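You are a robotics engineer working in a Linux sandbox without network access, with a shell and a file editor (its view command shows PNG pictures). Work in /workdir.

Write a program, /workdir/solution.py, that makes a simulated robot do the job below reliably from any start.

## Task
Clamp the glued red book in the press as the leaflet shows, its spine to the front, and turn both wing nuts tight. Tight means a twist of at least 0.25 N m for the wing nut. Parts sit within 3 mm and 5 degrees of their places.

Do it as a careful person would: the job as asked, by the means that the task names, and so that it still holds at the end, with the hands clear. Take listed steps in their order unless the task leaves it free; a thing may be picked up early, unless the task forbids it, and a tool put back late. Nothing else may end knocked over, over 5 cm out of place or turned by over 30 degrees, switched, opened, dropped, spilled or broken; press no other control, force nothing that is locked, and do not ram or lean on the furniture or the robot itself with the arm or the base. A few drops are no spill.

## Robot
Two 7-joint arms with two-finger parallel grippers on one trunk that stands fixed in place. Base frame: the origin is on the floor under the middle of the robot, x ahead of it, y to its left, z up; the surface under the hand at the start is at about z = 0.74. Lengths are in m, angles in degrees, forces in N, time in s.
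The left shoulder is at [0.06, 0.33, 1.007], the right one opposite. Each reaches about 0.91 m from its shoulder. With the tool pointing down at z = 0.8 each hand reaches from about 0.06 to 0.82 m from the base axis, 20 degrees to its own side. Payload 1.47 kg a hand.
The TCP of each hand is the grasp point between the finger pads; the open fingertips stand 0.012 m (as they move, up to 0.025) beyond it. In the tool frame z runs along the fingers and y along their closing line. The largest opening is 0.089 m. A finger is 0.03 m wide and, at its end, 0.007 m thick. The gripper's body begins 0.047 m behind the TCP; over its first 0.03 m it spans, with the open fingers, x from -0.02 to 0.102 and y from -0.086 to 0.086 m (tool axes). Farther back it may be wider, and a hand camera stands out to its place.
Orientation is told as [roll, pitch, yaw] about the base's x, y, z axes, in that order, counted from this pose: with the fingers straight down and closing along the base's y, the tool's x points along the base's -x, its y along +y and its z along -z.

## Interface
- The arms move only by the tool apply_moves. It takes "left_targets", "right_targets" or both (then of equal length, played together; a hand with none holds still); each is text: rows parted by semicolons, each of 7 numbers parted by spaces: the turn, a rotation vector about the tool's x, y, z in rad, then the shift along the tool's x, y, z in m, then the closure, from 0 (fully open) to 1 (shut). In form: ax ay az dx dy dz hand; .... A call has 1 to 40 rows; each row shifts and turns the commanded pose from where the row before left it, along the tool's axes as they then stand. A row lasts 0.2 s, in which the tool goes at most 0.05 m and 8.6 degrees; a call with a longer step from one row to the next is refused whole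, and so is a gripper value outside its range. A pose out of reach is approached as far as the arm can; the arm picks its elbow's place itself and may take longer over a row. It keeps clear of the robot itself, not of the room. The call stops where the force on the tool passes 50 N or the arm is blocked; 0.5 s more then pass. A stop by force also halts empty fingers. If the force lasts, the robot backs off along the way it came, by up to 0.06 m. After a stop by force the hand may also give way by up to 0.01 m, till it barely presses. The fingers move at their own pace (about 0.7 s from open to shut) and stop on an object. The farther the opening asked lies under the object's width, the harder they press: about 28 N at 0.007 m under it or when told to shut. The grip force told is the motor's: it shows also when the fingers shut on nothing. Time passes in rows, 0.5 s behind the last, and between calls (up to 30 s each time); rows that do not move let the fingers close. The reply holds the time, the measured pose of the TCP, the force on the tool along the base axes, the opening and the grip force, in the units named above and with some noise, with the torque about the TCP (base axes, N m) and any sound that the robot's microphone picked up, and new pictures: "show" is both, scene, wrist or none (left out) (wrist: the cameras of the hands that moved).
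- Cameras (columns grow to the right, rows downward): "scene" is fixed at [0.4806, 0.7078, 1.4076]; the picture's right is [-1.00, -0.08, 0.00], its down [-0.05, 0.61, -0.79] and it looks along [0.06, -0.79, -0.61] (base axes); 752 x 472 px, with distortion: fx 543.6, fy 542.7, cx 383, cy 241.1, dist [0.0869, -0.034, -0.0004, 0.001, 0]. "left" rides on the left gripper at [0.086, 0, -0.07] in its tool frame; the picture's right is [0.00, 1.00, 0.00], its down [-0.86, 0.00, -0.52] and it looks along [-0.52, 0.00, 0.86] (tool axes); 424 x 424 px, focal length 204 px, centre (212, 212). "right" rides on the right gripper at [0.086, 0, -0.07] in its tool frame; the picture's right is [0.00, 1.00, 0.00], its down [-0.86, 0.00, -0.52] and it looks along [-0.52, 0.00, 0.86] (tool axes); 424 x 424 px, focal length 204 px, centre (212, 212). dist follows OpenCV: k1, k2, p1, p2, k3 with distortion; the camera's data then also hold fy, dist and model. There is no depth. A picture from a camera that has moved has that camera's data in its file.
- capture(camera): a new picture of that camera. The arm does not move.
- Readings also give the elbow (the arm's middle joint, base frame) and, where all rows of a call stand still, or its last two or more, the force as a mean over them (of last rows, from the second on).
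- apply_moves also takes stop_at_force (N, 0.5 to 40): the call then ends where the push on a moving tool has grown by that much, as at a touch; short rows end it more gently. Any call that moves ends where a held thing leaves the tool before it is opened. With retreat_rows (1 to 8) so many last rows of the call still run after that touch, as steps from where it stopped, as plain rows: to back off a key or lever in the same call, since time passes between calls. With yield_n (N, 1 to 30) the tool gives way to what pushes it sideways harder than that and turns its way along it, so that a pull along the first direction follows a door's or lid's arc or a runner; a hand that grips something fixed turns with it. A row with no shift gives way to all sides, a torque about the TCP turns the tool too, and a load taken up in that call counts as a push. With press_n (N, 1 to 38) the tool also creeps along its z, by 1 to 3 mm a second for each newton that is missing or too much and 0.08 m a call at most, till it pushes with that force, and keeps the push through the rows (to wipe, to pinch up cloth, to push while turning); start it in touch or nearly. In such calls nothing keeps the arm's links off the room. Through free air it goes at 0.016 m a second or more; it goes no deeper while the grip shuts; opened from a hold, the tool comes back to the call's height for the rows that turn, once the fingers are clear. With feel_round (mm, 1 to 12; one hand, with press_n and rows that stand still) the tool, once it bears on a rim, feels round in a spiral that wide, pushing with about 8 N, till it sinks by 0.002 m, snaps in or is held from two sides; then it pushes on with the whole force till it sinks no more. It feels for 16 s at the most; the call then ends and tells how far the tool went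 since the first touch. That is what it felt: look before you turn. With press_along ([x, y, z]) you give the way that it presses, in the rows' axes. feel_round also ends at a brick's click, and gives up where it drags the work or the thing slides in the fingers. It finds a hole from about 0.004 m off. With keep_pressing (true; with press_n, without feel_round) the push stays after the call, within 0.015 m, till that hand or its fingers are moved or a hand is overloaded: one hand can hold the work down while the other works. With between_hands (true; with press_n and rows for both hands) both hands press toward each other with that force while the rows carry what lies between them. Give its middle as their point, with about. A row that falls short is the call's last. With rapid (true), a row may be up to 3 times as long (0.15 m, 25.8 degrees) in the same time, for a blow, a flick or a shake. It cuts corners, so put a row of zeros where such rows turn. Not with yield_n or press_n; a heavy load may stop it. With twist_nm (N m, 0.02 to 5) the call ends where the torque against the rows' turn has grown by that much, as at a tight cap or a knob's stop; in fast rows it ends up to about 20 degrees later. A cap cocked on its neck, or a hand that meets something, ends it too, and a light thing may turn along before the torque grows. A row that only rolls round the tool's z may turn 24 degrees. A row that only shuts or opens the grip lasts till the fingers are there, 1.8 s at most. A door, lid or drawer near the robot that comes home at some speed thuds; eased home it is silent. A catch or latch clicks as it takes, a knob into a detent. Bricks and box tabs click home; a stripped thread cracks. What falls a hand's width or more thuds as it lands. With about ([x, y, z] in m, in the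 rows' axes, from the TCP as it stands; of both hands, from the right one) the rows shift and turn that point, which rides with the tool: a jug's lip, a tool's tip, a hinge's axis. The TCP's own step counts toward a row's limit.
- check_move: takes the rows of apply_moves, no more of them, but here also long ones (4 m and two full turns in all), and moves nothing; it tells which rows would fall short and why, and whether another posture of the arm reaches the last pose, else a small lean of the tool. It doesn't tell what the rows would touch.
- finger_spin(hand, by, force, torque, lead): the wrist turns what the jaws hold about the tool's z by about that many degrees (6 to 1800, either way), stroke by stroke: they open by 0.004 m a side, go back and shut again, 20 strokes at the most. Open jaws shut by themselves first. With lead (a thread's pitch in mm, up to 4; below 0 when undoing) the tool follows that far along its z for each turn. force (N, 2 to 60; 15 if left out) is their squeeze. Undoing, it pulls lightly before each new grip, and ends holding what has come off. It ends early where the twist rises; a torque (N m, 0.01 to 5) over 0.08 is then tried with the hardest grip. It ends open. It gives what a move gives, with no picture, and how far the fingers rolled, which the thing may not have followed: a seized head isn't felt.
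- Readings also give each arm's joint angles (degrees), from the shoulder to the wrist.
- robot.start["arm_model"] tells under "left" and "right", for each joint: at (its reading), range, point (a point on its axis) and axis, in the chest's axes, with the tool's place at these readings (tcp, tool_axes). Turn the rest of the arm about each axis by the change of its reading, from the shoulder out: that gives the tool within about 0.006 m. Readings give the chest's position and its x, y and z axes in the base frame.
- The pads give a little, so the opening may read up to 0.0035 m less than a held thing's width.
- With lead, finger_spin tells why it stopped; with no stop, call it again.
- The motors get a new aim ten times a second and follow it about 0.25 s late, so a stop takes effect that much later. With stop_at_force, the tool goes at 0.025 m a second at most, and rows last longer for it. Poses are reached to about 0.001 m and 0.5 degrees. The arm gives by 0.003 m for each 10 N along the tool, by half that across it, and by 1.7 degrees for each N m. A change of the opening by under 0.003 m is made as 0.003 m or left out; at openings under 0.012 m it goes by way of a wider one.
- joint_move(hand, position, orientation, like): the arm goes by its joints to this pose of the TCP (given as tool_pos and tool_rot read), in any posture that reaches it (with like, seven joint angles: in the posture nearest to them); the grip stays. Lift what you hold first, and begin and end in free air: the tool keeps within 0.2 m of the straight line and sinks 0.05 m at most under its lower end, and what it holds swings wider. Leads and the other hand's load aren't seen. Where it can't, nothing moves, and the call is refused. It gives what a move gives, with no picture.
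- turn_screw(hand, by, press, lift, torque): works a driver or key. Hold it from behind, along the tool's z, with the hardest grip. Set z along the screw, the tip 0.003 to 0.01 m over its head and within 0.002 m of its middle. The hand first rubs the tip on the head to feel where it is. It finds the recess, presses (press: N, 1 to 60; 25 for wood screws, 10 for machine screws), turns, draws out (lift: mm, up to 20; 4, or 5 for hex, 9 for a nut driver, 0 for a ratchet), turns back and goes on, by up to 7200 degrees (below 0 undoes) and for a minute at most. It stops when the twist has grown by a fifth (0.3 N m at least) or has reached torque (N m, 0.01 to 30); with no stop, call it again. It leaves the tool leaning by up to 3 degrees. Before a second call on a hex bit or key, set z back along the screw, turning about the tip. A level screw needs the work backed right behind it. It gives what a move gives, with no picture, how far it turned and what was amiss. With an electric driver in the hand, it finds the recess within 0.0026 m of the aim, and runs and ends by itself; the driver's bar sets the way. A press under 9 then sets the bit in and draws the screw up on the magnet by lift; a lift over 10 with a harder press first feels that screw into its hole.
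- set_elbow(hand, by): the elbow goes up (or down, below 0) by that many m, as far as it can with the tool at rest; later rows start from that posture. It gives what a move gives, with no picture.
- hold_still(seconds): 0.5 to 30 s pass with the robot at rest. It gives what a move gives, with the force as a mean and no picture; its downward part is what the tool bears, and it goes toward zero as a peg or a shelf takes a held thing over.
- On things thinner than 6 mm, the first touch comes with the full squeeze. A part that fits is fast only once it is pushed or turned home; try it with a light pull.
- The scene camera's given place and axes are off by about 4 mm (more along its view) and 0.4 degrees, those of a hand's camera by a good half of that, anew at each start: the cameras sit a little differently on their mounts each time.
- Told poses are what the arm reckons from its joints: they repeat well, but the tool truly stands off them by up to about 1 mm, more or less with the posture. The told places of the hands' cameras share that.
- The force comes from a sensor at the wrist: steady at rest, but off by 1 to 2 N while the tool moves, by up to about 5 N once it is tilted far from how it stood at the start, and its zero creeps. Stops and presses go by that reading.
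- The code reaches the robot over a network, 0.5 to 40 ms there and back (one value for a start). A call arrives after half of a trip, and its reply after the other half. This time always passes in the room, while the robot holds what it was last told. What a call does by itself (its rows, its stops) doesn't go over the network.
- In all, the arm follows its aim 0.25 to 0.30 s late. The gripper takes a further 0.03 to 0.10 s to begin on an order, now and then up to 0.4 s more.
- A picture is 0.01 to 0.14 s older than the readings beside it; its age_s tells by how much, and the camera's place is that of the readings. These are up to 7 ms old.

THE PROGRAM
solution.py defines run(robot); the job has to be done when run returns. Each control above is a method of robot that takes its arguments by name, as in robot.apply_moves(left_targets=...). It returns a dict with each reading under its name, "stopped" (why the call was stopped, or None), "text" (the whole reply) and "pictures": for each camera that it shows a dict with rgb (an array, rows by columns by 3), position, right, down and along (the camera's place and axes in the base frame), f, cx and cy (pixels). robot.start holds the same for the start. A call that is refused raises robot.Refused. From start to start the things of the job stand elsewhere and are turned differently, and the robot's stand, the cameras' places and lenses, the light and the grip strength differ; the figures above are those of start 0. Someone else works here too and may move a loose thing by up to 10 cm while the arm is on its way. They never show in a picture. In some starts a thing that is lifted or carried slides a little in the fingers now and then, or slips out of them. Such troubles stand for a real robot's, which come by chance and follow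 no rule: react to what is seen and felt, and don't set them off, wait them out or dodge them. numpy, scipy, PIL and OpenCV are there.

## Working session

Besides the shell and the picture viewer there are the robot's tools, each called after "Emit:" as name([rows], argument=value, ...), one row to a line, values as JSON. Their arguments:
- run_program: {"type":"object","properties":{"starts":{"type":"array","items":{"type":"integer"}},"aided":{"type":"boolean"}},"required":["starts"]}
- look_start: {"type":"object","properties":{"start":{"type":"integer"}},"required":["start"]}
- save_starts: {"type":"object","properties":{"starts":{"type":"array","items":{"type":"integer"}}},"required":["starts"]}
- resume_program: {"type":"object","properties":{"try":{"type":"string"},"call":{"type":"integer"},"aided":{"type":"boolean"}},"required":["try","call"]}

Start 0 reads:
time_s: 0.0
left_tool_pos: [0.4256, 0.1815, 1.035]
left_tool_rot: [0.0, -0.1, -0.2]
left_force: [0.0, 0.0, 0.0]
left_wrist_torque: [0.0, 0.0, 0.0]
left_gripper_width: 0.0888
left_gripper_force: 0.0
left_joint angles: [39.3, -17.0, -15.0, 122.5, -4.6, 73.9, -154.0]
left_elbow: [0.04, 0.3637, 1.3019]
right_tool_pos: [0.4866, -0.3158, 1.027]
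right_tool_rot: [0.0, 0.0, 0.0]
right_force: [0.0, 0.0, 0.0]
right_wrist_torque: [0.0, 0.0, 0.0]
right_gripper_width: 0.0888
right_gripper_force: 0.1
right_joint angles: [70.5, -22.1, -59.1, 117.1, -19.5, 75.5, -161.6]
right_elbow: [0.0739, -0.4259, 1.289]
chest position: [0.0001, 0.0001, 1.007]
chest axes: [[1.0, 0.0004, 0.0], [-0.0004, 1.0, 0.0], [0.0, 0.0, 1.0]]
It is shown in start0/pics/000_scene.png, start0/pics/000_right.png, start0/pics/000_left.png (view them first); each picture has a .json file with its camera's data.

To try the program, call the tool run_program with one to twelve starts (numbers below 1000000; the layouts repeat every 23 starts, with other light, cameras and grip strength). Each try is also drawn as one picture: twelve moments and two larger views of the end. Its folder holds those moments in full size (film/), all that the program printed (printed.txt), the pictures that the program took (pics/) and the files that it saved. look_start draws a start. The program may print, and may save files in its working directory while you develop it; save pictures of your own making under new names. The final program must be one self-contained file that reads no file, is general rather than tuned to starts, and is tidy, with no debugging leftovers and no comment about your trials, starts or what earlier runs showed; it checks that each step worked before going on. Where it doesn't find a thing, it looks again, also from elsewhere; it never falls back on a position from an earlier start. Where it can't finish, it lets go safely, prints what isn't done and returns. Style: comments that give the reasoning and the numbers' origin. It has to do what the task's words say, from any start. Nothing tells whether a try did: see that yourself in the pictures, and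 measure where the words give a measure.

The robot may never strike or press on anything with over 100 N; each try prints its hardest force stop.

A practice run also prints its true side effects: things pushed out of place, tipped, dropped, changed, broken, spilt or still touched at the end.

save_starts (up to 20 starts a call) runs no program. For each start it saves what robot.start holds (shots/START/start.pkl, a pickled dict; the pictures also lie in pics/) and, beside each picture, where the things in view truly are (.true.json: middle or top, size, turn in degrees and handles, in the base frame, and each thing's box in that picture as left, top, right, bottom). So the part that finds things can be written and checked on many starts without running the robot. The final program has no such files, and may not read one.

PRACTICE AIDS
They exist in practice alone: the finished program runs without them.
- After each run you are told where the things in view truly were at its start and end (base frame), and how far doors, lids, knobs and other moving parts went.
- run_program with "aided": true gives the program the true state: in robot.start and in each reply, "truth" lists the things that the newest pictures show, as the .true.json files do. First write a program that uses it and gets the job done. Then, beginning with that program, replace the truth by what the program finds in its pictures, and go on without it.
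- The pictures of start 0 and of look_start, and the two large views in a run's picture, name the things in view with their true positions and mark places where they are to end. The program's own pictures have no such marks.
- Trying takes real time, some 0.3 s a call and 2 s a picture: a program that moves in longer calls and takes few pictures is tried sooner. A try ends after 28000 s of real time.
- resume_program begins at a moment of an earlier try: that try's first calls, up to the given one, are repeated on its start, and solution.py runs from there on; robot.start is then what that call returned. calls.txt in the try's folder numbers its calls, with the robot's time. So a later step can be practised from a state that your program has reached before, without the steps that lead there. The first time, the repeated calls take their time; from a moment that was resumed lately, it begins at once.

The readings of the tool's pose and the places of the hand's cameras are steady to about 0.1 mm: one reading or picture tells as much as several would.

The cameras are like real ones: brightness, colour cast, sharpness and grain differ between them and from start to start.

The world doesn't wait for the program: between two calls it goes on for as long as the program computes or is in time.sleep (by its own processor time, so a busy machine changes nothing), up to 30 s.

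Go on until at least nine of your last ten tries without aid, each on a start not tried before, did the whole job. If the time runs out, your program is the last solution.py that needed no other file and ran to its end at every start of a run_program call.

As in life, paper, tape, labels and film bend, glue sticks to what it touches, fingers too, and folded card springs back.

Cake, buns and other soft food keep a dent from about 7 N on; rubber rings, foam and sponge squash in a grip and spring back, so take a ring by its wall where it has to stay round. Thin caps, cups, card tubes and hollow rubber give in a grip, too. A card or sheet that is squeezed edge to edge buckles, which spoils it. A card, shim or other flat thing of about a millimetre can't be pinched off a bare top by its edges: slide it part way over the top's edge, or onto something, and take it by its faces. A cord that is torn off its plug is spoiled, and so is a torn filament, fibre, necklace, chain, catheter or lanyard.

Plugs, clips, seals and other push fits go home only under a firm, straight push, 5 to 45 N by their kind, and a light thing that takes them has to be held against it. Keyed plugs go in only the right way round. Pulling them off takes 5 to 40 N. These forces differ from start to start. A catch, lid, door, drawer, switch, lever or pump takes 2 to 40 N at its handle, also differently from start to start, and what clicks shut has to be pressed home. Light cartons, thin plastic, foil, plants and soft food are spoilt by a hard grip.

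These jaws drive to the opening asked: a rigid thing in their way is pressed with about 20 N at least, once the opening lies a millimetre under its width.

```bash
cd /workdir; ls -laR . | head -50; cat start0/pics/*.json; nproc; python -V
```

```text
.:
total 16
drwxr-xr-x  4 agent agent 4096 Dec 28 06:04 .
drwxr-xr-x 22 root  root  4096 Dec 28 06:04 ..
drwxr-xr-x  2 agent agent 4096 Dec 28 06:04 pics
drwxr-xr-x  3 agent agent 4096 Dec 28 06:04 start0

./pics:
total 8
drwxr-xr-x 2 agent agent 4096 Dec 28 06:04 .
drwxr-xr-x 4 agent agent 4096 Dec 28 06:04 ..

./start0:
total 12
drwxr-xr-x 3 agent agent 4096 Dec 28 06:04 .
drwxr-xr-x 4 agent agent 4096 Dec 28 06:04 ..
drwxr-xr-x 2 agent agent 4096 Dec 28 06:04 pics

./start0/pics:
total 988
drwxr-xr-x 2 agent agent   4096 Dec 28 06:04 .
drwxr-xr-x 3 agent agent   4096 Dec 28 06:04 ..
-rw-r--r-- 1 agent agent    193 Jan  1  1970 000_left.json
-rw-r--r-- 1 agent agent 271096 Jan  1  1970 000_left.png
-rw-r--r-- 1 agent agent    195 Jan  1  1970 000_right.json
-rw-r--r-- 1 agent agent 263623 Jan  1  1970 000_right.png
-rw-r--r-- 1 agent agent    275 Jan  1  1970 000_scene.json
-rw-r--r-- 1 agent agent 448999 Jan  1  1970 000_scene.png
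{"position": [0.3404, 0.1813, 1.1052], "right": [0.0009, 1.0, 0.0], "down": [0.8548, -0.0008, 0.5189], "along": [0.5189, -0.0004, -0.8548], "f": 204.3, "cx": 212.0, "cy": 212.0, "age_s": 0.028}{"position": [0.4002, -0.3168, 1.097], "right": [-0.0025, 1.0, -0.0007], "down": [0.8559, 0.0025, 0.5172], "along": [0.5172, 0.0007, -0.8559], "f": 204.3, "cx": 212.0, "cy": 212.0, "age_s": 0.02}{"position": [0.4806, 0.7078, 1.4076], "right": [-0.9971, -0.0767, 0.0], "down": [-0.0469, 0.6098, -0.7912], "along": [0.0607, -0.7889, -0.6116], "f": 543.6, "cx": 383.0, "cy": 241.1, "fy": 542.7, "dist": [0.0869, -0.034, -0.0004, 0.001, 0], "model": "radial", "age_s": 0.02}2
Python 3.13.15
```

View /workdir/start0/pics/000_scene.png

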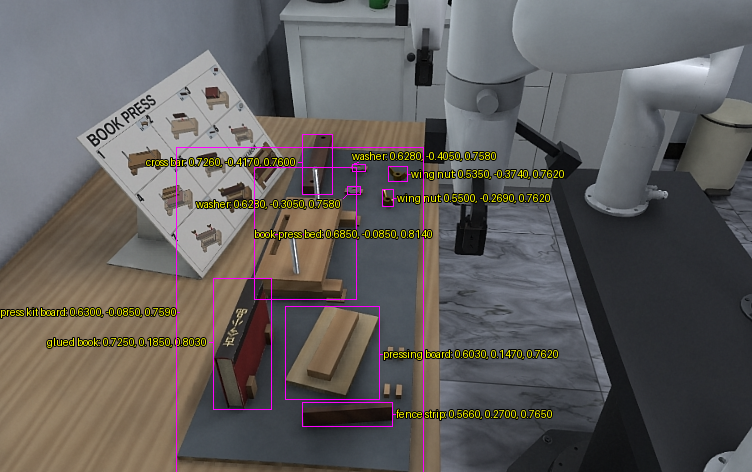

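View /workdir/start0/pics/000_right.png

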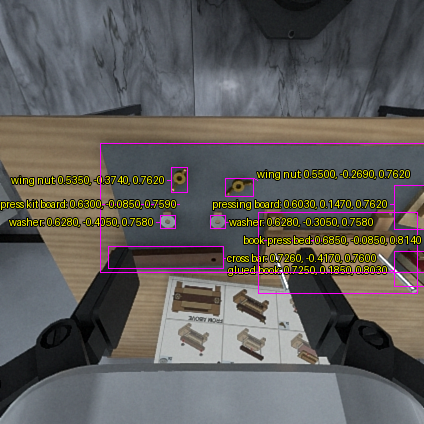

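View /workdir/start0/pics/000_left.png

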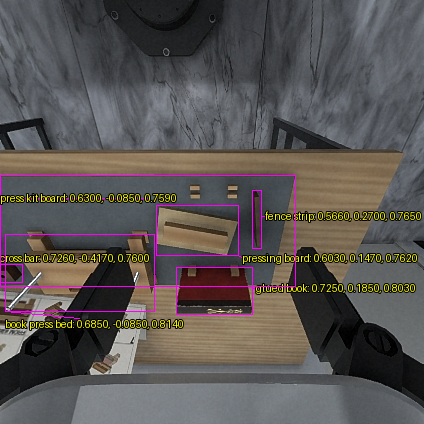

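Emit:
save_starts(starts=[0,1,2,3,4,5,6,7,8,9,10,11,12,13,14,15,16,17,18,19])

```text
shots/0: start.pkl, pics/000_scene.true.json, pics/000_right.true.json, pics/000_left.true.json
shots/1: start.pkl, pics/000_scene.true.json, pics/000_right.true.json, pics/000_left.true.json
shots/2: start.pkl, pics/000_scene.true.json, pics/000_right.true.json, pics/000_left.true.json
shots/3: start.pkl, pics/000_scene.true.json, pics/000_right.true.json, pics/000_left.true.json
shots/4: start.pkl, pics/000_scene.true.json, pics/000_right.true.json, pics/000_left.true.json
shots/5: start.pkl, pics/000_scene.true.json, pics/000_right.true.json, pics/000_left.true.json
shots/6: start.pkl, pics/000_scene.true.json, pics/000_right.true.json, pics/000_left.true.json
shots/7: start.pkl, pics/000_scene.true.json, pics/000_right.true.json, pics/000_left.true.json
shots/8: start.pkl, pics/000_scene.true.json, pics/000_right.true.json, pics/000_left.true.json
shots/9: start.pkl, pics/000_scene.true.json, pics/000_right.true.json, pics/000_left.true.json
shots/10: start.pkl, pics/000_scene.true.json, pics/000_right.true.json, pics/000_left.true.json
shots/11: start.pkl, pics/000_scene.true.json, pics/000_right.true.json, pics/000_left.true.json
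shots/12: start.pkl, pics/000_scene.true.json, pics/000_right.true.json, pics/000_left.true.json
shots/13: start.pkl, pics/000_scene.true.json, pics/000_right.true.json, pics/000_left.true.json
shots/14: start.pkl, pics/000_scene.true.json, pics/000_right.true.json, pics/000_left.true.json
shots/15: start.pkl, pics/000_scene.true.json, pics/000_right.true.json, pics/000_left.true.json
shots/16: start.pkl, pics/000_scene.true.json, pics/000_right.true.json, pics/000_left.true.json
shots/17: start.pkl, pics/000_scene.true.json, pics/000_right.true.json, pics/000_left.true.json
shots/18: start.pkl, pics/000_scene.true.json, pics/000_right.true.json, pics/000_left.true.json
shots/19: start.pkl, pics/000_scene.true.json, pics/000_right.true.json, pics/000_left.true.json
```

Emit:
save_starts(starts=[20,21,22])

```text
shots/20: start.pkl, pics/000_scene.true.json, pics/000_right.true.json, pics/000_left.true.json
shots/21: start.pkl, pics/000_scene.true.json, pics/000_right.true.json, pics/000_left.true.json
shots/22: start.pkl, pics/000_scene.true.json, pics/000_right.true.json, pics/000_left.true.json
```

```bash
cd /workdir; ls shots/0 shots/0/pics; cat shots/0/pics/000_scene.true.json; echo; python -c "
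import pickle
d=pickle.load(open('shots/0/start.pkl','rb'))
for k,v in d.items():
    if k=='pictures':
        for c,p in v.items(): print(c,{a:(b if a!='rgb' else b.shape) for a,b in p.items()})
    else: print(k,repr(v))
"; pip list 2>/dev/null
```

```text
shots/0:
pics
start.pkl

shots/0/pics:
000_left.json
000_left.png
000_left.true.json
000_right.json
000_right.png
000_right.true.json
000_scene.json
000_scene.png
000_scene.true.json
{"time_s": 0.0, "things": [{"name": "fence strip", "centre": [0.566, 0.27, 0.765], "size": [0.12, 0.008, 0.032], "yaw": -171.0, "tilt": 0, "foot_top_z": [0.749, 0.781], "box": [302, 402, 392, 426]}, {"name": "glued book", "centre": [0.725, 0.185, 0.803], "size": [0.024, 0.108, 0.152], "yaw": 0.0, "tilt": 90, "foot_top_z": [0.749, 0.857], "box": [213, 278, 271, 409]}, {"name": "pressing board", "centre": [0.603, 0.147, 0.762], "size": [0.16, 0.094, 0.026], "yaw": -102.0, "tilt": 0, "foot_top_z": [0.749, 0.775], "box": [285, 306, 379, 399]}, {"name": "cross bar", "centre": [0.726, -0.417, 0.76], "size": [0.25, 0.038, 0.022], "yaw": 93.0, "tilt": 0, "foot_top_z": [0.749, 0.771], "box": [302, 134, 332, 194]}, {"name": "washer", "centre": [0.628, -0.305, 0.758], "size": [0.03, 0.029, 0.002], "yaw": -90.0, "tilt": 0, "foot_top_z": [0.757, 0.759], "box": [347, 186, 360, 194]}, {"name": "washer", "centre": [0.628, -0.405, 0.758], "size": [0.03, 0.029, 0.002], "yaw": -90.0, "tilt": 0, "foot_top_z": [0.757, 0.759], "box": [352, 164, 365, 171]}, {"name": "wing nut", "centre": [0.55, -0.269, 0.762], "size": [0.052, 0.021, 0.025], "yaw": 118.0, "tilt": 0, "foot_top_z": [0.749, 0.774], "box": [382, 189, 393, 206]}, {"name": "wing nut", "centre": [0.535, -0.374, 0.762], "size": [0.052, 0.021, 0.025], "yaw": -32.0, "tilt": 0, "foot_top_z": [0.749, 0.774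], "box": [388, 166, 407, 181]}, {"name": "press kit board", "centre": [0.63, -0.085, 0.759], "size": [0.84, 0.3, 0.039], "yaw": -90.0, "tilt": 0, "foot_top_z": [0.74, 0.779], "box": [176, 147, 423, 477]}, {"name": "book press bed", "centre": [0.685, -0.085, 0.814], "size": [0.25, 0.15, 0.129], "yaw": -90.0, "tilt": 0, "foot_top_z": [0.749, 0.878], "box": [254, 167, 356, 299]}]}
stopped None
text 'time_s: 0.0\nleft_tool_pos: [0.4256, 0.1815, 1.035]\nleft_tool_rot: [0.0, -0.1, -0.2]\nleft_force: [0.0, 0.0, 0.0]\nleft_wrist_torque: [0.0, 0.0, 0.0]\nleft_gripper_width: 0.0888\nleft_gripper_force: 0.0\nleft_joint angles: [39.3, -17.0, -15.0, 122.5, -4.6, 73.9, -154.0]\nleft_elbow: [0.04, 0.3637, 1.3019]\nright_tool_pos: [0.4866, -0.3158, 1.027]\nright_tool_rot: [0.0, 0.0, 0.0]\nright_force: [0.0, 0.0, 0.0]\nright_wrist_torque: [0.0, 0.0, 0.0]\nright_gripper_width: 0.0888\nright_gripper_force: 0.1\nright_joint angles: [70.5, -22.1, -59.1, 117.1, -19.5, 75.5, -161.6]\nright_elbow: [0.0739, -0.4259, 1.289]\nchest position: [0.0001, 0.0001, 1.007]\nchest axes: [[1.0, 0.0004, 0.0], [-0.0004, 1.0, 0.0], [0.0, 0.0, 1.0]]'
time_s 0.0
left_tool_pos [0.4256, 0.1815, 1.035]
left_tool_rot [0.0, -0.1, -0.2]
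left_force [0.0, 0.0, 0.0]
left_wrist_torque [0.0, 0.0, 0.0]
left_gripper_width 0.0888
left_gripper_force 0.0
left_joint angles [39.3, -17.0, -15.0, 122.5, -4.6, 73.9, -154.0]
left_elbow [0.04, 0.3637, 1.3019]
right_tool_pos [0.4866, -0.3158, 1.027]
right_tool_rot [0.0, 0.0, 0.0]
right_force [0.0, 0.0, 0.0]
right_wrist_torque [0.0, 0.0, 0.0]
right_gripper_width 0.0888
right_gripper_force 0.1
right_joint angles [70.5, -22.1, -59.1, 117.1, -19.5, 75.5, -161.6]
right_elbow [0.0739, -0.4259, 1.289]
chest position [0.0001, 0.0001, 1.007]
chest axes [[1.0, 0.0004, 0.0], [-0.0004, 1.0, 0.0], [0.0, 0.0, 1.0]]
scene {'position': array([0.4806, 0.7078, 1.4076]), 'right': array([-0.9971, -0.0767,  0.    ]), 'down': array([-0.0469,  0.6098, -0.7912]), 'along': array([ 0.0607, -0.7889, -0.6116]), 'f': 543.6, 'cx': 383.0, 'cy': 241.1, 'fy': 542.7, 'dist': array([ 0.0869, -0.034 , -0.0004,  0.001 ,  0.    ]), 'model': 'radial', 'age_s': 0.02, 'rgb': (472, 752, 3)}
right {'position': array([ 0.4002, -0.3168,  1.097 ]), 'right': array([-2.5e-03,  1.0e+00, -7.0e-04]), 'down': array([0.8559, 0.0025, 0.5172]), 'along': array([ 5.172e-01,  7.000e-04, -8.559e-01]), 'f': 204.3, 'cx': 212.0, 'cy': 212.0, 'age_s': 0.02, 'rgb': (424, 424, 3)}
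left {'position': array([0.3404, 0.1813, 1.1052]), 'right': array([9.e-04, 1.e+00, 0.e+00]), 'down': array([ 8.548e-01, -8.000e-04,  5.189e-01]), 'along': array([ 5.189e-01, -4.000e-04, -8.548e-01]), 'f': 204.3, 'cx': 212.0, 'cy': 212.0, 'age_s': 0.028, 'rgb': (424, 424, 3)}
arm_model {'left': {'at': [39.28, -16.99, -14.97, 122.53, -4.61, 73.85, -154.0], 'range': [[-175.0, 175.0], [-116.0, 118.0], [-175.0, 175.0], [-3.0, 181.0], [-175.0, 175.0], [-95.0, 178.0], [-175.0, 175.0]], 'point': [[0.06, 0.33, 0.0], [0.06, 0.33, 0.0], [-0.0063, 0.3842, 0.2802], [0.0399, 0.364, 0.295], [0.3571, 0.2148, 0.2746], [0.3571, 0.2148, 0.2746], [0.4255, 0.1813, 0.1778]], 'axis': [[0.0, 0.0, -1.0], [0.6331, 0.7741, 0.0], [0.2261, -0.1849, -0.9564], [0.4203, 0.9042, -0.0755], [-0.8625, 0.424, 0.2764], [0.4416, 0.8972, 0.0018], [-0.0024, -0.0008, 1.0]], 'slides': [False, False, False, False, False, False, False], 'tcp': [0.4259, 0.1815, 0.028], 'tool_axes': [[-1.0, 0.0035, -0.0024], [0.0035, 1.0, 0.0008], [0.0024, 0.0008, -1.0]]}, 'right': {'at': [70.48, -22.14, -59.13, 117.08, -19.52, 75.52, -161.64], 'range': [[-175.0, 175.0], [-116.0, 118.0], [-175.0, 175.0], [-3.0, 181.0], [-175.0, 175.0], [-95.0, 178.0], [-175.0, 175.0]], 'point': [[0.06, -0.33, 0.0], [0.06, -0.33, 0.0], [0.0231, -0.4341, 0.2714], [0.0739, -0.4256, 0.2815], [0.4141, -0.34, 0.2668], [0.4141, -0.34, 0.2668], [0.4863, -0.316, 0.1699]], 'axis': [[0.0, 0.0, 1.0], [-0.9425, 0.3342, 0.0], [-0.126, -0.3552, 0.9262], [-0.2179, 0.9208, 0.3235], [0.9191, 0.3051, -0.2495], [-0.3151, 0.9491, 0.0], [0.0005, 0.0002, -1.0]], 'slides': [False, False, False, False, False, False, False], 'tcp': [0.4864, -0.316, 0.0201], 'tool_axes': [[-1.0, 0.0, -0.0005], [0.0, 1.0, 0.0002], [0.0005, 0.0002, -1.0]]}}
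```

```bash
cd /workdir; mkdir -p v; cat > tools.py <<'E'
import cv2, numpy as np, pickle, json
def load(s): return pickle.load(open(f'/workdir/shots/{s}/start.pkl','rb'))
def save(path, rgb, k=1):
    im = cv2.resize(rgb,None,fx=k,fy=k,interpolation=cv2.INTER_CUBIC) if k!=1 else rgb
    cv2.imwrite(path, im[...,::-1] if im.ndim==3 else im)
E
python -c "
from tools import *
d=load(0)
save('v/a.png',d['pictures']['scene']['rgb'][40:290,60:300],5)
save('v/b.png',d['pictures']['scene']['rgb'][110:472,160:450],3.5)
ims=[cv2.resize(load(s)['pictures']['scene']['rgb'],None,fx=.66,fy=.66,interpolation=cv2.INTER_AREA) for s in range(12)]
save('v/c.png',np.vstack([np.hstack(ims[i*3:i*3+3]) for i in range(4)]))
"
python - <<'E'
import json
for s in range(23):
    T={}
    print('---',s)
    seen=set()
    for c in ['scene','left','right']:
        for t in json.load(open(f'/workdir/shots/{s}/pics/000_{c}.true.json'))['things']:
            k=(t['name'],tuple(t['centre']))
            if k in seen: continue
            seen.add(k)
            if s<6: print(t['name'],t['centre'],t['size'],t['yaw'],t['tilt'],t['foot_top_z'])
E
```

```text
--- 0
fence strip [0.566, 0.27, 0.765] [0.12, 0.008, 0.032] -171.0 0 [0.749, 0.781]
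glued book [0.725, 0.185, 0.803] [0.024, 0.108, 0.152] 0.0 90 [0.749, 0.857]
pressing board [0.603, 0.147, 0.762] [0.16, 0.094, 0.026] -102.0 0 [0.749, 0.775]
cross bar [0.726, -0.417, 0.76] [0.25, 0.038, 0.022] 93.0 0 [0.749, 0.771]
washer [0.628, -0.305, 0.758] [0.03, 0.029, 0.002] -90.0 0 [0.757, 0.759]
washer [0.628, -0.405, 0.758] [0.03, 0.029, 0.002] -90.0 0 [0.757, 0.759]
wing nut [0.55, -0.269, 0.762] [0.052, 0.021, 0.025] 118.0 0 [0.749, 0.774]
wing nut [0.535, -0.374, 0.762] [0.052, 0.021, 0.025] -32.0 0 [0.749, 0.774]
press kit board [0.63, -0.085, 0.759] [0.84, 0.3, 0.039] -90.0 0 [0.74, 0.779]
book press bed [0.685, -0.085, 0.814] [0.25, 0.15, 0.129] -90.0 0 [0.749, 0.878]
--- 1
fence strip [0.458, 0.285, 0.765] [0.12, 0.008, 0.032] -90.0 0 [0.749, 0.781]
glued book [0.675, 0.285, 0.803] [0.024, 0.108, 0.152] 0.0 90 [0.749, 0.857]
pressing board [0.579, 0.339, 0.762] [0.16, 0.094, 0.026] -107.0 0 [0.749, 0.775]
cross bar [0.665, -0.265, 0.76] [0.25, 0.038, 0.022] -90.0 0 [0.749, 0.771]
washer [0.578, -0.205, 0.758] [0.03, 0.029, 0.002] -90.0 0 [0.757, 0.759]
washer [0.578, -0.305, 0.758] [0.03, 0.029, 0.002] -90.0 0 [0.757, 0.759]
wing nut [0.478, -0.205, 0.762] [0.052, 0.021, 0.025] 116.0 0 [0.749, 0.774]
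wing nut [0.482, -0.362, 0.762] [0.052, 0.021, 0.025] -107.0 0 [0.749, 0.774]
press kit board [0.58, 0.015, 0.759] [0.84, 0.3, 0.039] -90.0 0 [0.74, 0.779]
book press bed [0.635, 0.015, 0.814] [0.25, 0.15, 0.129] -90.0 0 [0.749, 0.878]
--- 2
fence strip [0.493, 0.184, 0.765] [0.12, 0.008, 0.032] -69.0 0 [0.749, 0.781]
glued book [0.725, 0.235, 0.803] [0.024, 0.108, 0.152] 0.0 90 [0.749, 0.857]
pressing board [0.605, 0.235, 0.762] [0.16, 0.094, 0.026] -90.0 0 [0.749, 0.775]
cross bar [0.721, -0.336, 0.76] [0.25, 0.038, 0.022] 81.0 0 [0.749, 0.771]
washer [0.628, -0.255, 0.758] [0.03, 0.029, 0.002] -90.0 0 [0.757, 0.759]
washer [0.628, -0.355, 0.758] [0.03, 0.029, 0.002] -90.0 0 [0.757, 0.759]
wing nut [0.549, -0.35, 0.762] [0.052, 0.021, 0.025] -23.0 0 [0.749, 0.774]
wing nut [0.541, -0.436, 0.762] [0.052, 0.021, 0.025] 123.0 0 [0.749, 0.774]
press kit board [0.63, -0.035, 0.759] [0.84, 0.3, 0.039] -90.0 0 [0.74, 0.779]
book press bed [0.685, -0.035, 0.814] [0.25, 0.15, 0.129] -90.0 0 [0.749, 0.878]
--- 3
fence strip [0.508, 0.385, 0.765] [0.12, 0.008, 0.032] -90.0 0 [0.749, 0.781]
glued book [0.725, 0.385, 0.803] [0.024, 0.108, 0.152] 0.0 90 [0.749, 0.857]
pressing board [0.614, 0.414, 0.762] [0.16, 0.094, 0.026] -103.0 0 [0.749, 0.775]
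cross bar [0.715, -0.165, 0.76] [0.25, 0.038, 0.022] -90.0 0 [0.749, 0.771]
washer [0.628, -0.105, 0.758] [0.03, 0.029, 0.002] -90.0 0 [0.757, 0.759]
washer [0.628, -0.205, 0.758] [0.03, 0.029, 0.002] -90.0 0 [0.757, 0.759]
wing nut [0.564, -0.171, 0.762] [0.052, 0.021, 0.025] -125.0 0 [0.749, 0.774]
wing nut [0.547, -0.3, 0.762] [0.052, 0.021, 0.025] -153.0 0 [0.749, 0.774]
press kit board [0.63, 0.115, 0.759] [0.84, 0.3, 0.039] -90.0 0 [0.74, 0.779]
--- 4
fence strip [0.508, 0.185, 0.765] [0.12, 0.008, 0.032] -90.0 0 [0.749, 0.781]
glued book [0.725, 0.185, 0.803] [0.024, 0.108, 0.152] 0.0 90 [0.749, 0.857]
pressing board [0.61, 0.224, 0.762] [0.16, 0.094, 0.026] -96.0 0 [0.749, 0.775]
cross bar [0.715, -0.365, 0.76] [0.25, 0.038, 0.022] -90.0 0 [0.749, 0.771]
washer [0.628, -0.305, 0.758] [0.03, 0.029, 0.002] -90.0 0 [0.757, 0.759]
washer [0.628, -0.405, 0.758] [0.03, 0.029, 0.002] -90.0 0 [0.757, 0.759]
wing nut [0.55, -0.335, 0.762] [0.052, 0.021, 0.025] 171.0 0 [0.749, 0.774]
wing nut [0.545, -0.405, 0.762] [0.052, 0.021, 0.025] -90.0 0 [0.749, 0.774]
press kit board [0.63, -0.085, 0.759] [0.84, 0.3, 0.039] -90.0 0 [0.74, 0.779]
book press bed [0.685, -0.085, 0.814] [0.25, 0.15, 0.129] -90.0 0 [0.749, 0.878]
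--- 5
fence strip [0.448, 0.292, 0.744] [0.12, 0.008, 0.032] -75.0 90 [0.74, 0.748]
glued book [0.725, 0.385, 0.803] [0.024, 0.108, 0.152] 0.0 90 [0.749, 0.857]
pressing board [0.59, 0.483, 0.762] [0.16, 0.094, 0.026] 98.0 0 [0.749, 0.775]
cross bar [0.715, -0.165, 0.76] [0.25, 0.038, 0.022] -90.0 0 [0.749, 0.771]
washer [0.628, -0.105, 0.758] [0.03, 0.029, 0.002] -90.0 0 [0.757, 0.759]
washer [0.628, -0.205, 0.758] [0.03, 0.029, 0.002] -90.0 0 [0.757, 0.759]
wing nut [0.538, -0.061, 0.762] [0.052, 0.021, 0.025] 162.0 0 [0.749, 0.774]
wing nut [0.543, -0.28, 0.762] [0.052, 0.021, 0.025] -154.0 0 [0.749, 0.774]
press kit board [0.63, 0.115, 0.759] [0.84, 0.3, 0.039] -90.0 0 [0.74, 0.779]
book press bed [0.685, 0.115, 0.814] [0.25, 0.15, 0.129] -90.0 0 [0.749, 0.878]
--- 6
--- 7
--- 8
--- 9
--- 10
--- 11
--- 12
--- 13
--- 14
--- 15
--- 16
--- 17
--- 18
--- 19
--- 20
--- 21
--- 22
```

View /workdir/v/a.png

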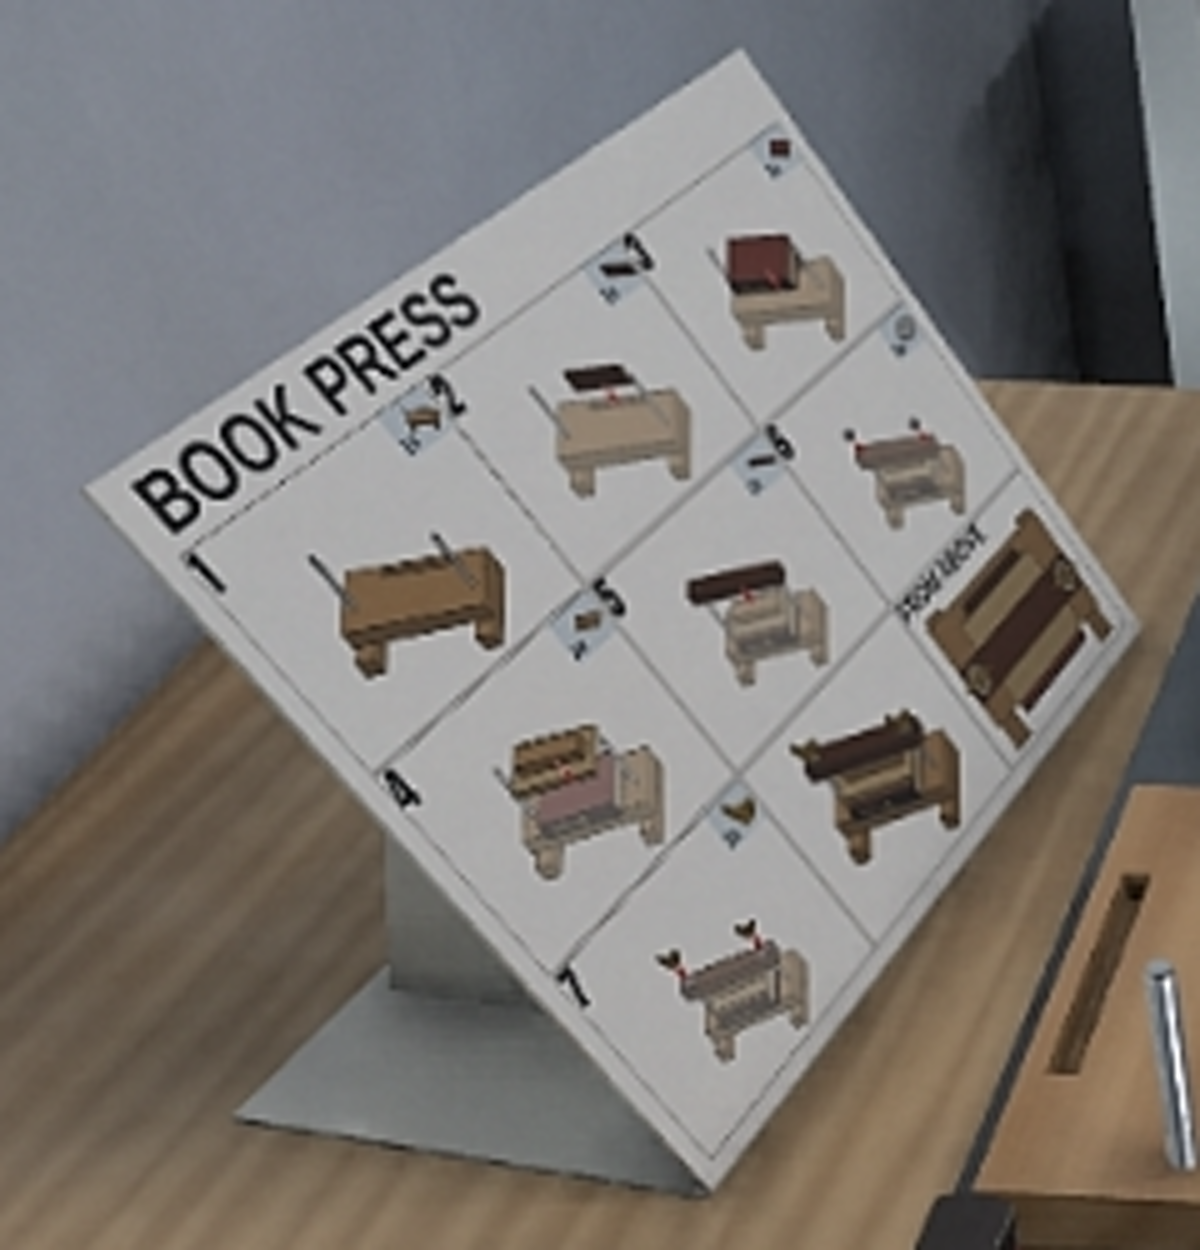

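View /workdir/v/b.png

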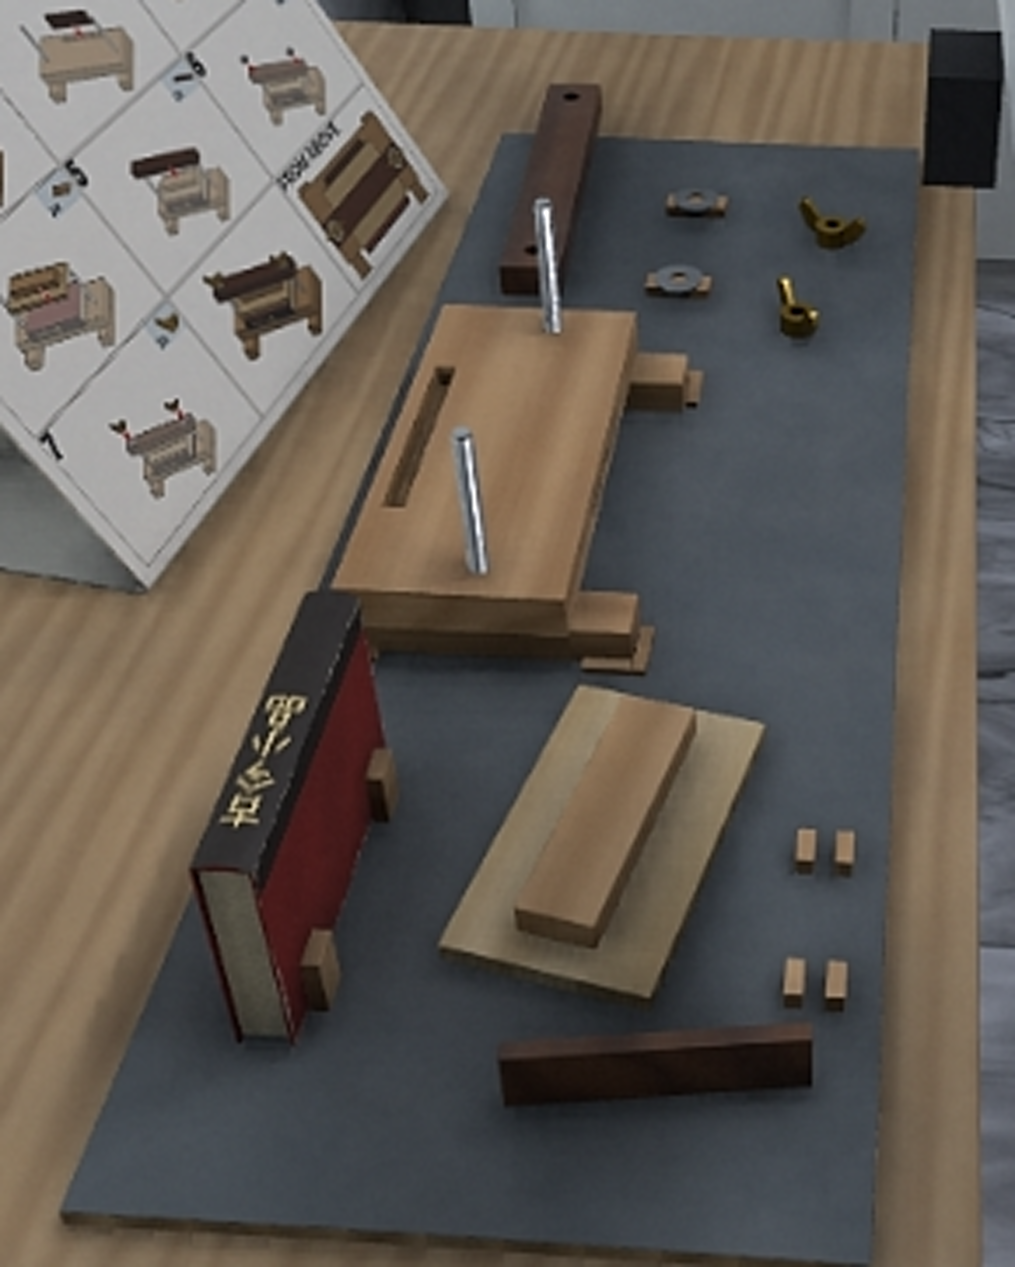

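View /workdir/v/c.png

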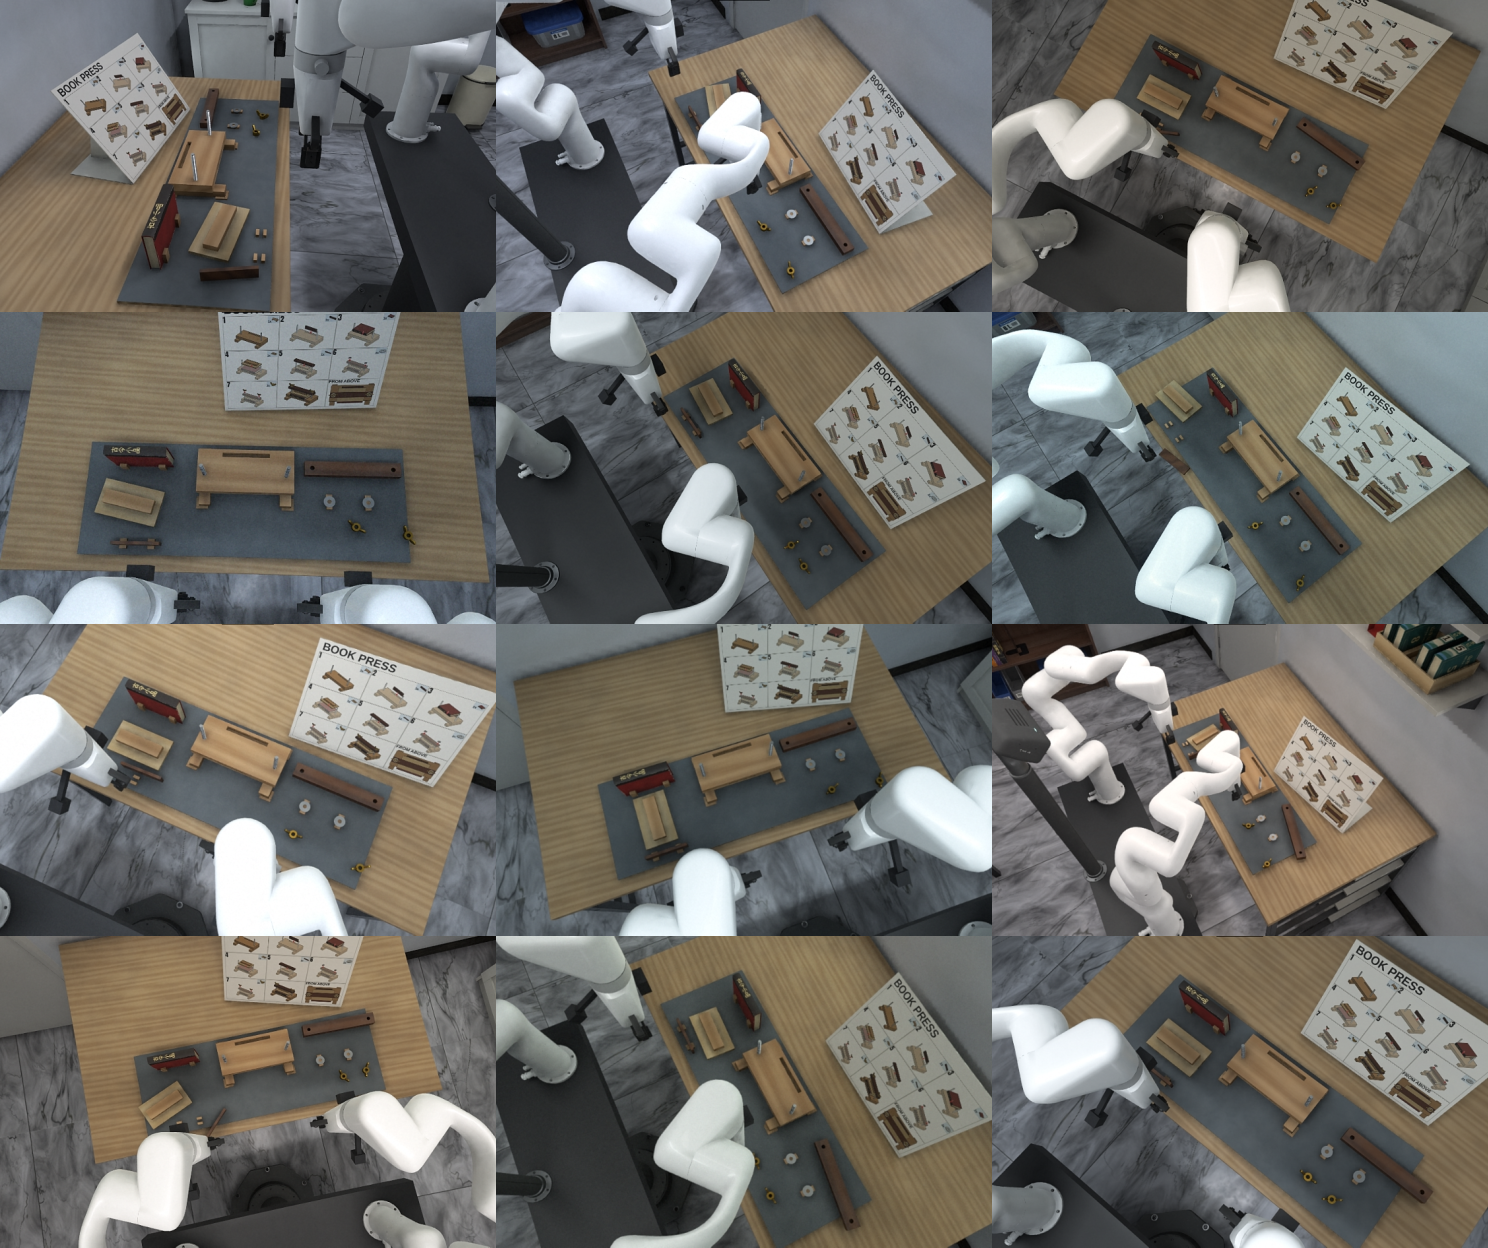

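```bash
cd /workdir; cat >> tools.py <<'E'
def truth(s):
    seen={}; 
    for c in ['scene','left','right']:
        for t in json.load(open(f'/workdir/shots/{s}/pics/000_{c}.true.json'))['things']:
            seen[(t['name'],tuple(t['centre']))]=t
    return list(seen.values())
E
python - <<'E'
from tools import *
np.set_printoptions(suppress=True,precision=3)
for s in range(23):
    T=truth(s); d=load(s)
    kb=[t for t in T if t['name']=='press kit board'][0]
    c=np.array(kb['centre'])+[.055,0,0]
    out=f"{s:2d} bed {c[0]:.3f},{c[1]:.3f} yaw {kb['yaw']} z{kb['foot_top_z'][0]} "
    for n in ['fence strip','glued book','pressing board','cross bar','wing nut','washer']:
        for t in T:
            if t['name']==n:
                p=(np.array(t['centre'])-c)*1000
                out+=f"|{n[:5]} {p[0]:.0f},{p[1]:.0f} {t['yaw']:.0f}"+(f" T{t['tilt']} z{t['foot_top_z']}" if (t['tilt'] and n!='glued book') or (n!='washer' and t['foot_top_z'][0]!=.749) else '')
    print(out)
    print('     ',set(t['name'] for t in T)-set(['fence strip','glued book','pressing board','cross bar','wing nut','washer','press kit board','book press bed']),d['left_tool_pos'],d['left_tool_rot'],d['right_tool_pos'],d['right_tool_rot'],d['chest position'], d['pictures']['left']['f'])
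E
```

```text
 0 bed 0.685,-0.085 yaw -90.0 z0.74 |fence -119,355 -171|glued 40,270 0|press -82,232 -102|cross 41,-332 93|wing  -135,-184 118|wing  -150,-289 -32|washe -57,-220 -90|washe -57,-320 -90
      set() [0.4256, 0.1815, 1.035] [0.0, -0.1, -0.2] [0.4866, -0.3158, 1.027] [0.0, 0.0, 0.0] [0.0001, 0.0001, 1.007] 204.3
 1 bed 0.635,0.015 yaw -90.0 z0.74 |fence -177,270 -90|glued 40,270 0|press -56,324 -107|cross 30,-280 -90|wing  -157,-220 116|wing  -153,-377 -107|washe -57,-220 -90|washe -57,-320 -90
      set() [0.3936, 0.2434, 1.1087] [0.0, 0.0, 0.0] [0.4343, -0.1594, 1.0305] [0.0, 0.0, 0.0] [0.0, -0.0001, 1.007] 204.3
 2 bed 0.685,-0.035 yaw -90.0 z0.74 |fence -192,219 -69|glued 40,270 0|press -80,270 -90|cross 36,-301 81|wing  -136,-315 -23|wing  -144,-401 123|washe -57,-220 -90|washe -57,-320 -90
      set() [0.451, 0.1034, 1.0381] [0.0, 0.0, 0.0] [0.36, -0.1537, 1.1123] [0.0, 0.0, 0.0] [0.0, -0.0, 1.007] 204.3
 3 bed 0.685,0.115 yaw -90.0 z0.74 |fence -177,270 -90|glued 40,270 0|press -71,299 -103|cross 30,-280 -90|wing  -121,-286 -125|wing  -138,-415 -153|washe -57,-220 -90|washe -57,-320 -90
      set() [0.3866, 0.2542, 1.0935] [0.0, 0.0, 0.0] [0.3861, -0.0654, 1.0927] [0.1, 0.0, -0.1] [-0.0001, -0.0002, 1.0071] 204.3
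 4 bed 0.685,-0.085 yaw -90.0 z0.74 |fence -177,270 -90|glued 40,270 0|press -75,309 -96|cross 30,-280 -90|wing  -135,-250 171|wing  -140,-320 -90|washe -57,-220 -90|washe -57,-320 -90
      set() [0.4307, 0.1686, 1.0235] [0.1, 0.0, 0.0] [0.417, -0.2011, 1.0156] [0.0, -0.1, 0.1] [-0.0001, 0.0001, 1.007] 204.3
 5 bed 0.685,0.115 yaw -90.0 z0.74 |fence -237,177 -75 T90 z[0.74, 0.748]|glued 40,270 0|press -95,368 98|cross 30,-280 -90|wing  -147,-176 162|wing  -142,-395 -154|washe -57,-220 -90|washe -57,-320 -90
      set() [0.3902, 0.2478, 1.0513] [0.0, -0.1, -0.1] [0.3819, -0.09, 1.0711] [0.0, 0.0, 0.0] [0.0001, -0.0002, 1.007] 204.3
 6 bed 0.685,-0.085 yaw -90.0 z0.74 |fence -150,225 92|glued 40,270 0|press -80,270 -90|cross 30,-280 -90|wing  -140,-220 -90|wing  -150,-410 122|washe -57,-220 -90|washe -57,-320 -90
      set() [0.4489, 0.1122, 1.033] [0.0, 0.0, 0.0] [0.394, -0.2421, 1.0883] [0.0, 0.0, 0.1] [-0.0002, -0.0002, 1.0071] 204.3Traceback (most recent call last):
  File "<stdin>", line 5, in <module>
IndexError: list index out of range
```

Emit:
look_start(start=3)

```text
time_s: 0.0
left_tool_pos: [0.3866, 0.2542, 1.0935]
left_tool_rot: [0.0, 0.0, 0.0]
left_force: [0.0, 0.0, 0.0]
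left_wrist_torque: [0.0, 0.0, 0.0]
left_gripper_width: 0.0887
left_gripper_force: 0.1
left_joint angles: [76.2, -42.3, -41.4, 120.4, -26.4, 93.5, -138.7]
left_elbow: [0.054, 0.5009, 1.2499]
right_tool_pos: [0.3861, -0.0654, 1.0927]
right_tool_rot: [0.1, 0.0, -0.1]
right_force: [0.0, 0.0, 0.0]
right_wrist_torque: [0.0, 0.0, 0.0]
right_gripper_width: 0.0887
right_gripper_force: 0.1
right_joint angles: [37.5, -11.3, 1.4, 108.3, 0.3, 82.9, -141.1]
right_elbow: [0.0549, -0.3332, 1.3049]
chest position: [-0.0001, -0.0002, 1.0071]
chest axes: [[1.0, 0.0, 0.0], [0.0, 1.0, 0.0], [0.0, 0.0, 1.0]]
pictures: runs/003_start3/pics/000_scene.png, runs/003_start3/pics/000_right.png, runs/003_start3/pics/000_left.png
```

```bash
cd /workdir; python - <<'E'
from tools import *
np.set_printoptions(suppress=True,precision=3)
for s in range(23):
    T=truth(s); d=load(s)
    kb=[t for t in T if t['name']=='glued book'][0]
    c=np.array(kb['centre'])-[.04,0.27,0]
    out=f"{s:2d} bed {c[0]:.3f},{c[1]:.3f} "
    for n in ['book press bed','fence strip','glued book','pressing board','cross bar','wing nut','washer']:
        for t in T:
            if t['name']==n:
                p=(np.array(t['centre'])-c)*1000
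                if n in('washer','glued book','book press bed') and (round(p[0]),round(p[1]),t['yaw']) in [(-57,-220,-90),(-57,-320,-90),(40,270,0),(0,0,-90)]: continue
                out+=f"|{n[:5]} {p[0]:.0f},{p[1]:.0f} {t['yaw']:.0f}"+(f" T{t['tilt']} z{t['foot_top_z']}" if (t['tilt'] and n!='glued book') or (n!='washer' and t['foot_top_z'][0]!=.749) else '')
    print(out, len(T))
E
```

```text
 0 bed 0.685,-0.085 |fence -119,355 -171|press -82,232 -102|cross 41,-332 93|wing  -135,-184 118|wing  -150,-289 -32 10
 1 bed 0.635,0.015 |fence -177,270 -90|press -56,324 -107|cross 30,-280 -90|wing  -157,-220 116|wing  -153,-377 -107 10
 2 bed 0.685,-0.035 |fence -192,219 -69|press -80,270 -90|cross 36,-301 81|wing  -136,-315 -23|wing  -144,-401 123 10
 3 bed 0.685,0.115 |fence -177,270 -90|press -71,299 -103|cross 30,-280 -90|wing  -121,-286 -125|wing  -138,-415 -153 9
 4 bed 0.685,-0.085 |fence -177,270 -90|press -75,309 -96|cross 30,-280 -90|wing  -135,-250 171|wing  -140,-320 -90 10
 5 bed 0.685,0.115 |fence -237,177 -75 T90 z[0.74, 0.748]|press -95,368 98|cross 30,-280 -90|wing  -147,-176 162|wing  -142,-395 -154 10
 6 bed 0.685,-0.085 |fence -150,225 92|press -80,270 -90|cross 30,-280 -90|wing  -140,-220 -90|wing  -150,-410 122 10
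 7 bed 0.735,0.115 |fence -177,270 -90|press -70,280 -179|cross 30,-280 -90|wing  -156,-248 -68|wing  -176,-396 -27 8
 8 bed 0.635,0.115 |fence -135,215 -179|press -73,298 11|cross 32,-334 73|wing  -121,-227 151|wing  -137,-411 18 10
 9 bed 0.685,-0.035 |fence -199,182 -44|press -98,340 -67|cross 53,-308 88|wing  -130,-285 26|wing  -125,-366 159 10
10 bed 0.635,-0.035 |fence -177,270 -90|press -96,248 87|cross 25,-335 -99|wing  -152,-182 83|wing  -158,-285 98 10
11 bed 0.685,0.065 |fence -177,270 -90|press -80,270 -90|cross 9,-353 -91|wing  -140,-220 -90|wing  -147,-299 -54 10
12 bed 0.685,0.015 |fence -177,270 -90|press -65,325 70|cross 20,-307 78|wing  -156,-239 -107|wing  -140,-404 -149 9
13 bed 0.685,0.015 |fence -196,330 -116|press -80,270 -90|cross 30,-280 -90|wing  -141,-181 -67|wing  -144,-390 -31 10
14 bed 0.685,0.015 |fence -190,346 66|press -66,238 -122|cross 30,-280 -90|wing  -135,-285 155|wing  -157,-385 -166 10
15 bed 0.685,0.065 |fence -212,328 -90 T0 z[0.74, 0.772]|press -74,236 -78|cross 30,-280 -90|wing  -112,-214 -25|wing  -126,-376 120 10
16 bed 0.685,-0.035 |fence -54,173 4|press -76,338 78|cross 30,-280 -90|wing  -140,-182 -128|wing  -158,-376 -5 10
17 bed 0.635,0.115 |fence -186,286 -46|press -80,270 -90|cross -140,7 86|wing  -123,-175 -94|wing  -132,-362 -51 10
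18 bed 0.735,0.065 |fence -138,181 32|press -79,363 91|cross 30,-280 -90|wing  -140,-220 -90|wing  -150,-307 -179 8
19 bed 0.685,0.065 |fence -177,270 -90|press -73,232 -115|cross 30,-280 -90|wing  -140,-220 -90|wing  -154,-349 -2 10
20 bed 0.685,0.065 |fence -177,270 -90|press -80,270 -90|cross 30,-280 -90|wing  -108,-168 146|wing  -125,-319 -143 8
21 bed 0.735,0.015 |fence -200,209 -86|press -79,243 75|cross 30,-280 -90|wing  -140,-220 -90|wing  -159,-282 32 10
22 bed 0.685,0.065 |fence -194,334 -106|press -80,270 -90|cross 18,-364 94|wing  -117,-212 -161|wing  -121,-342 -21 10
```

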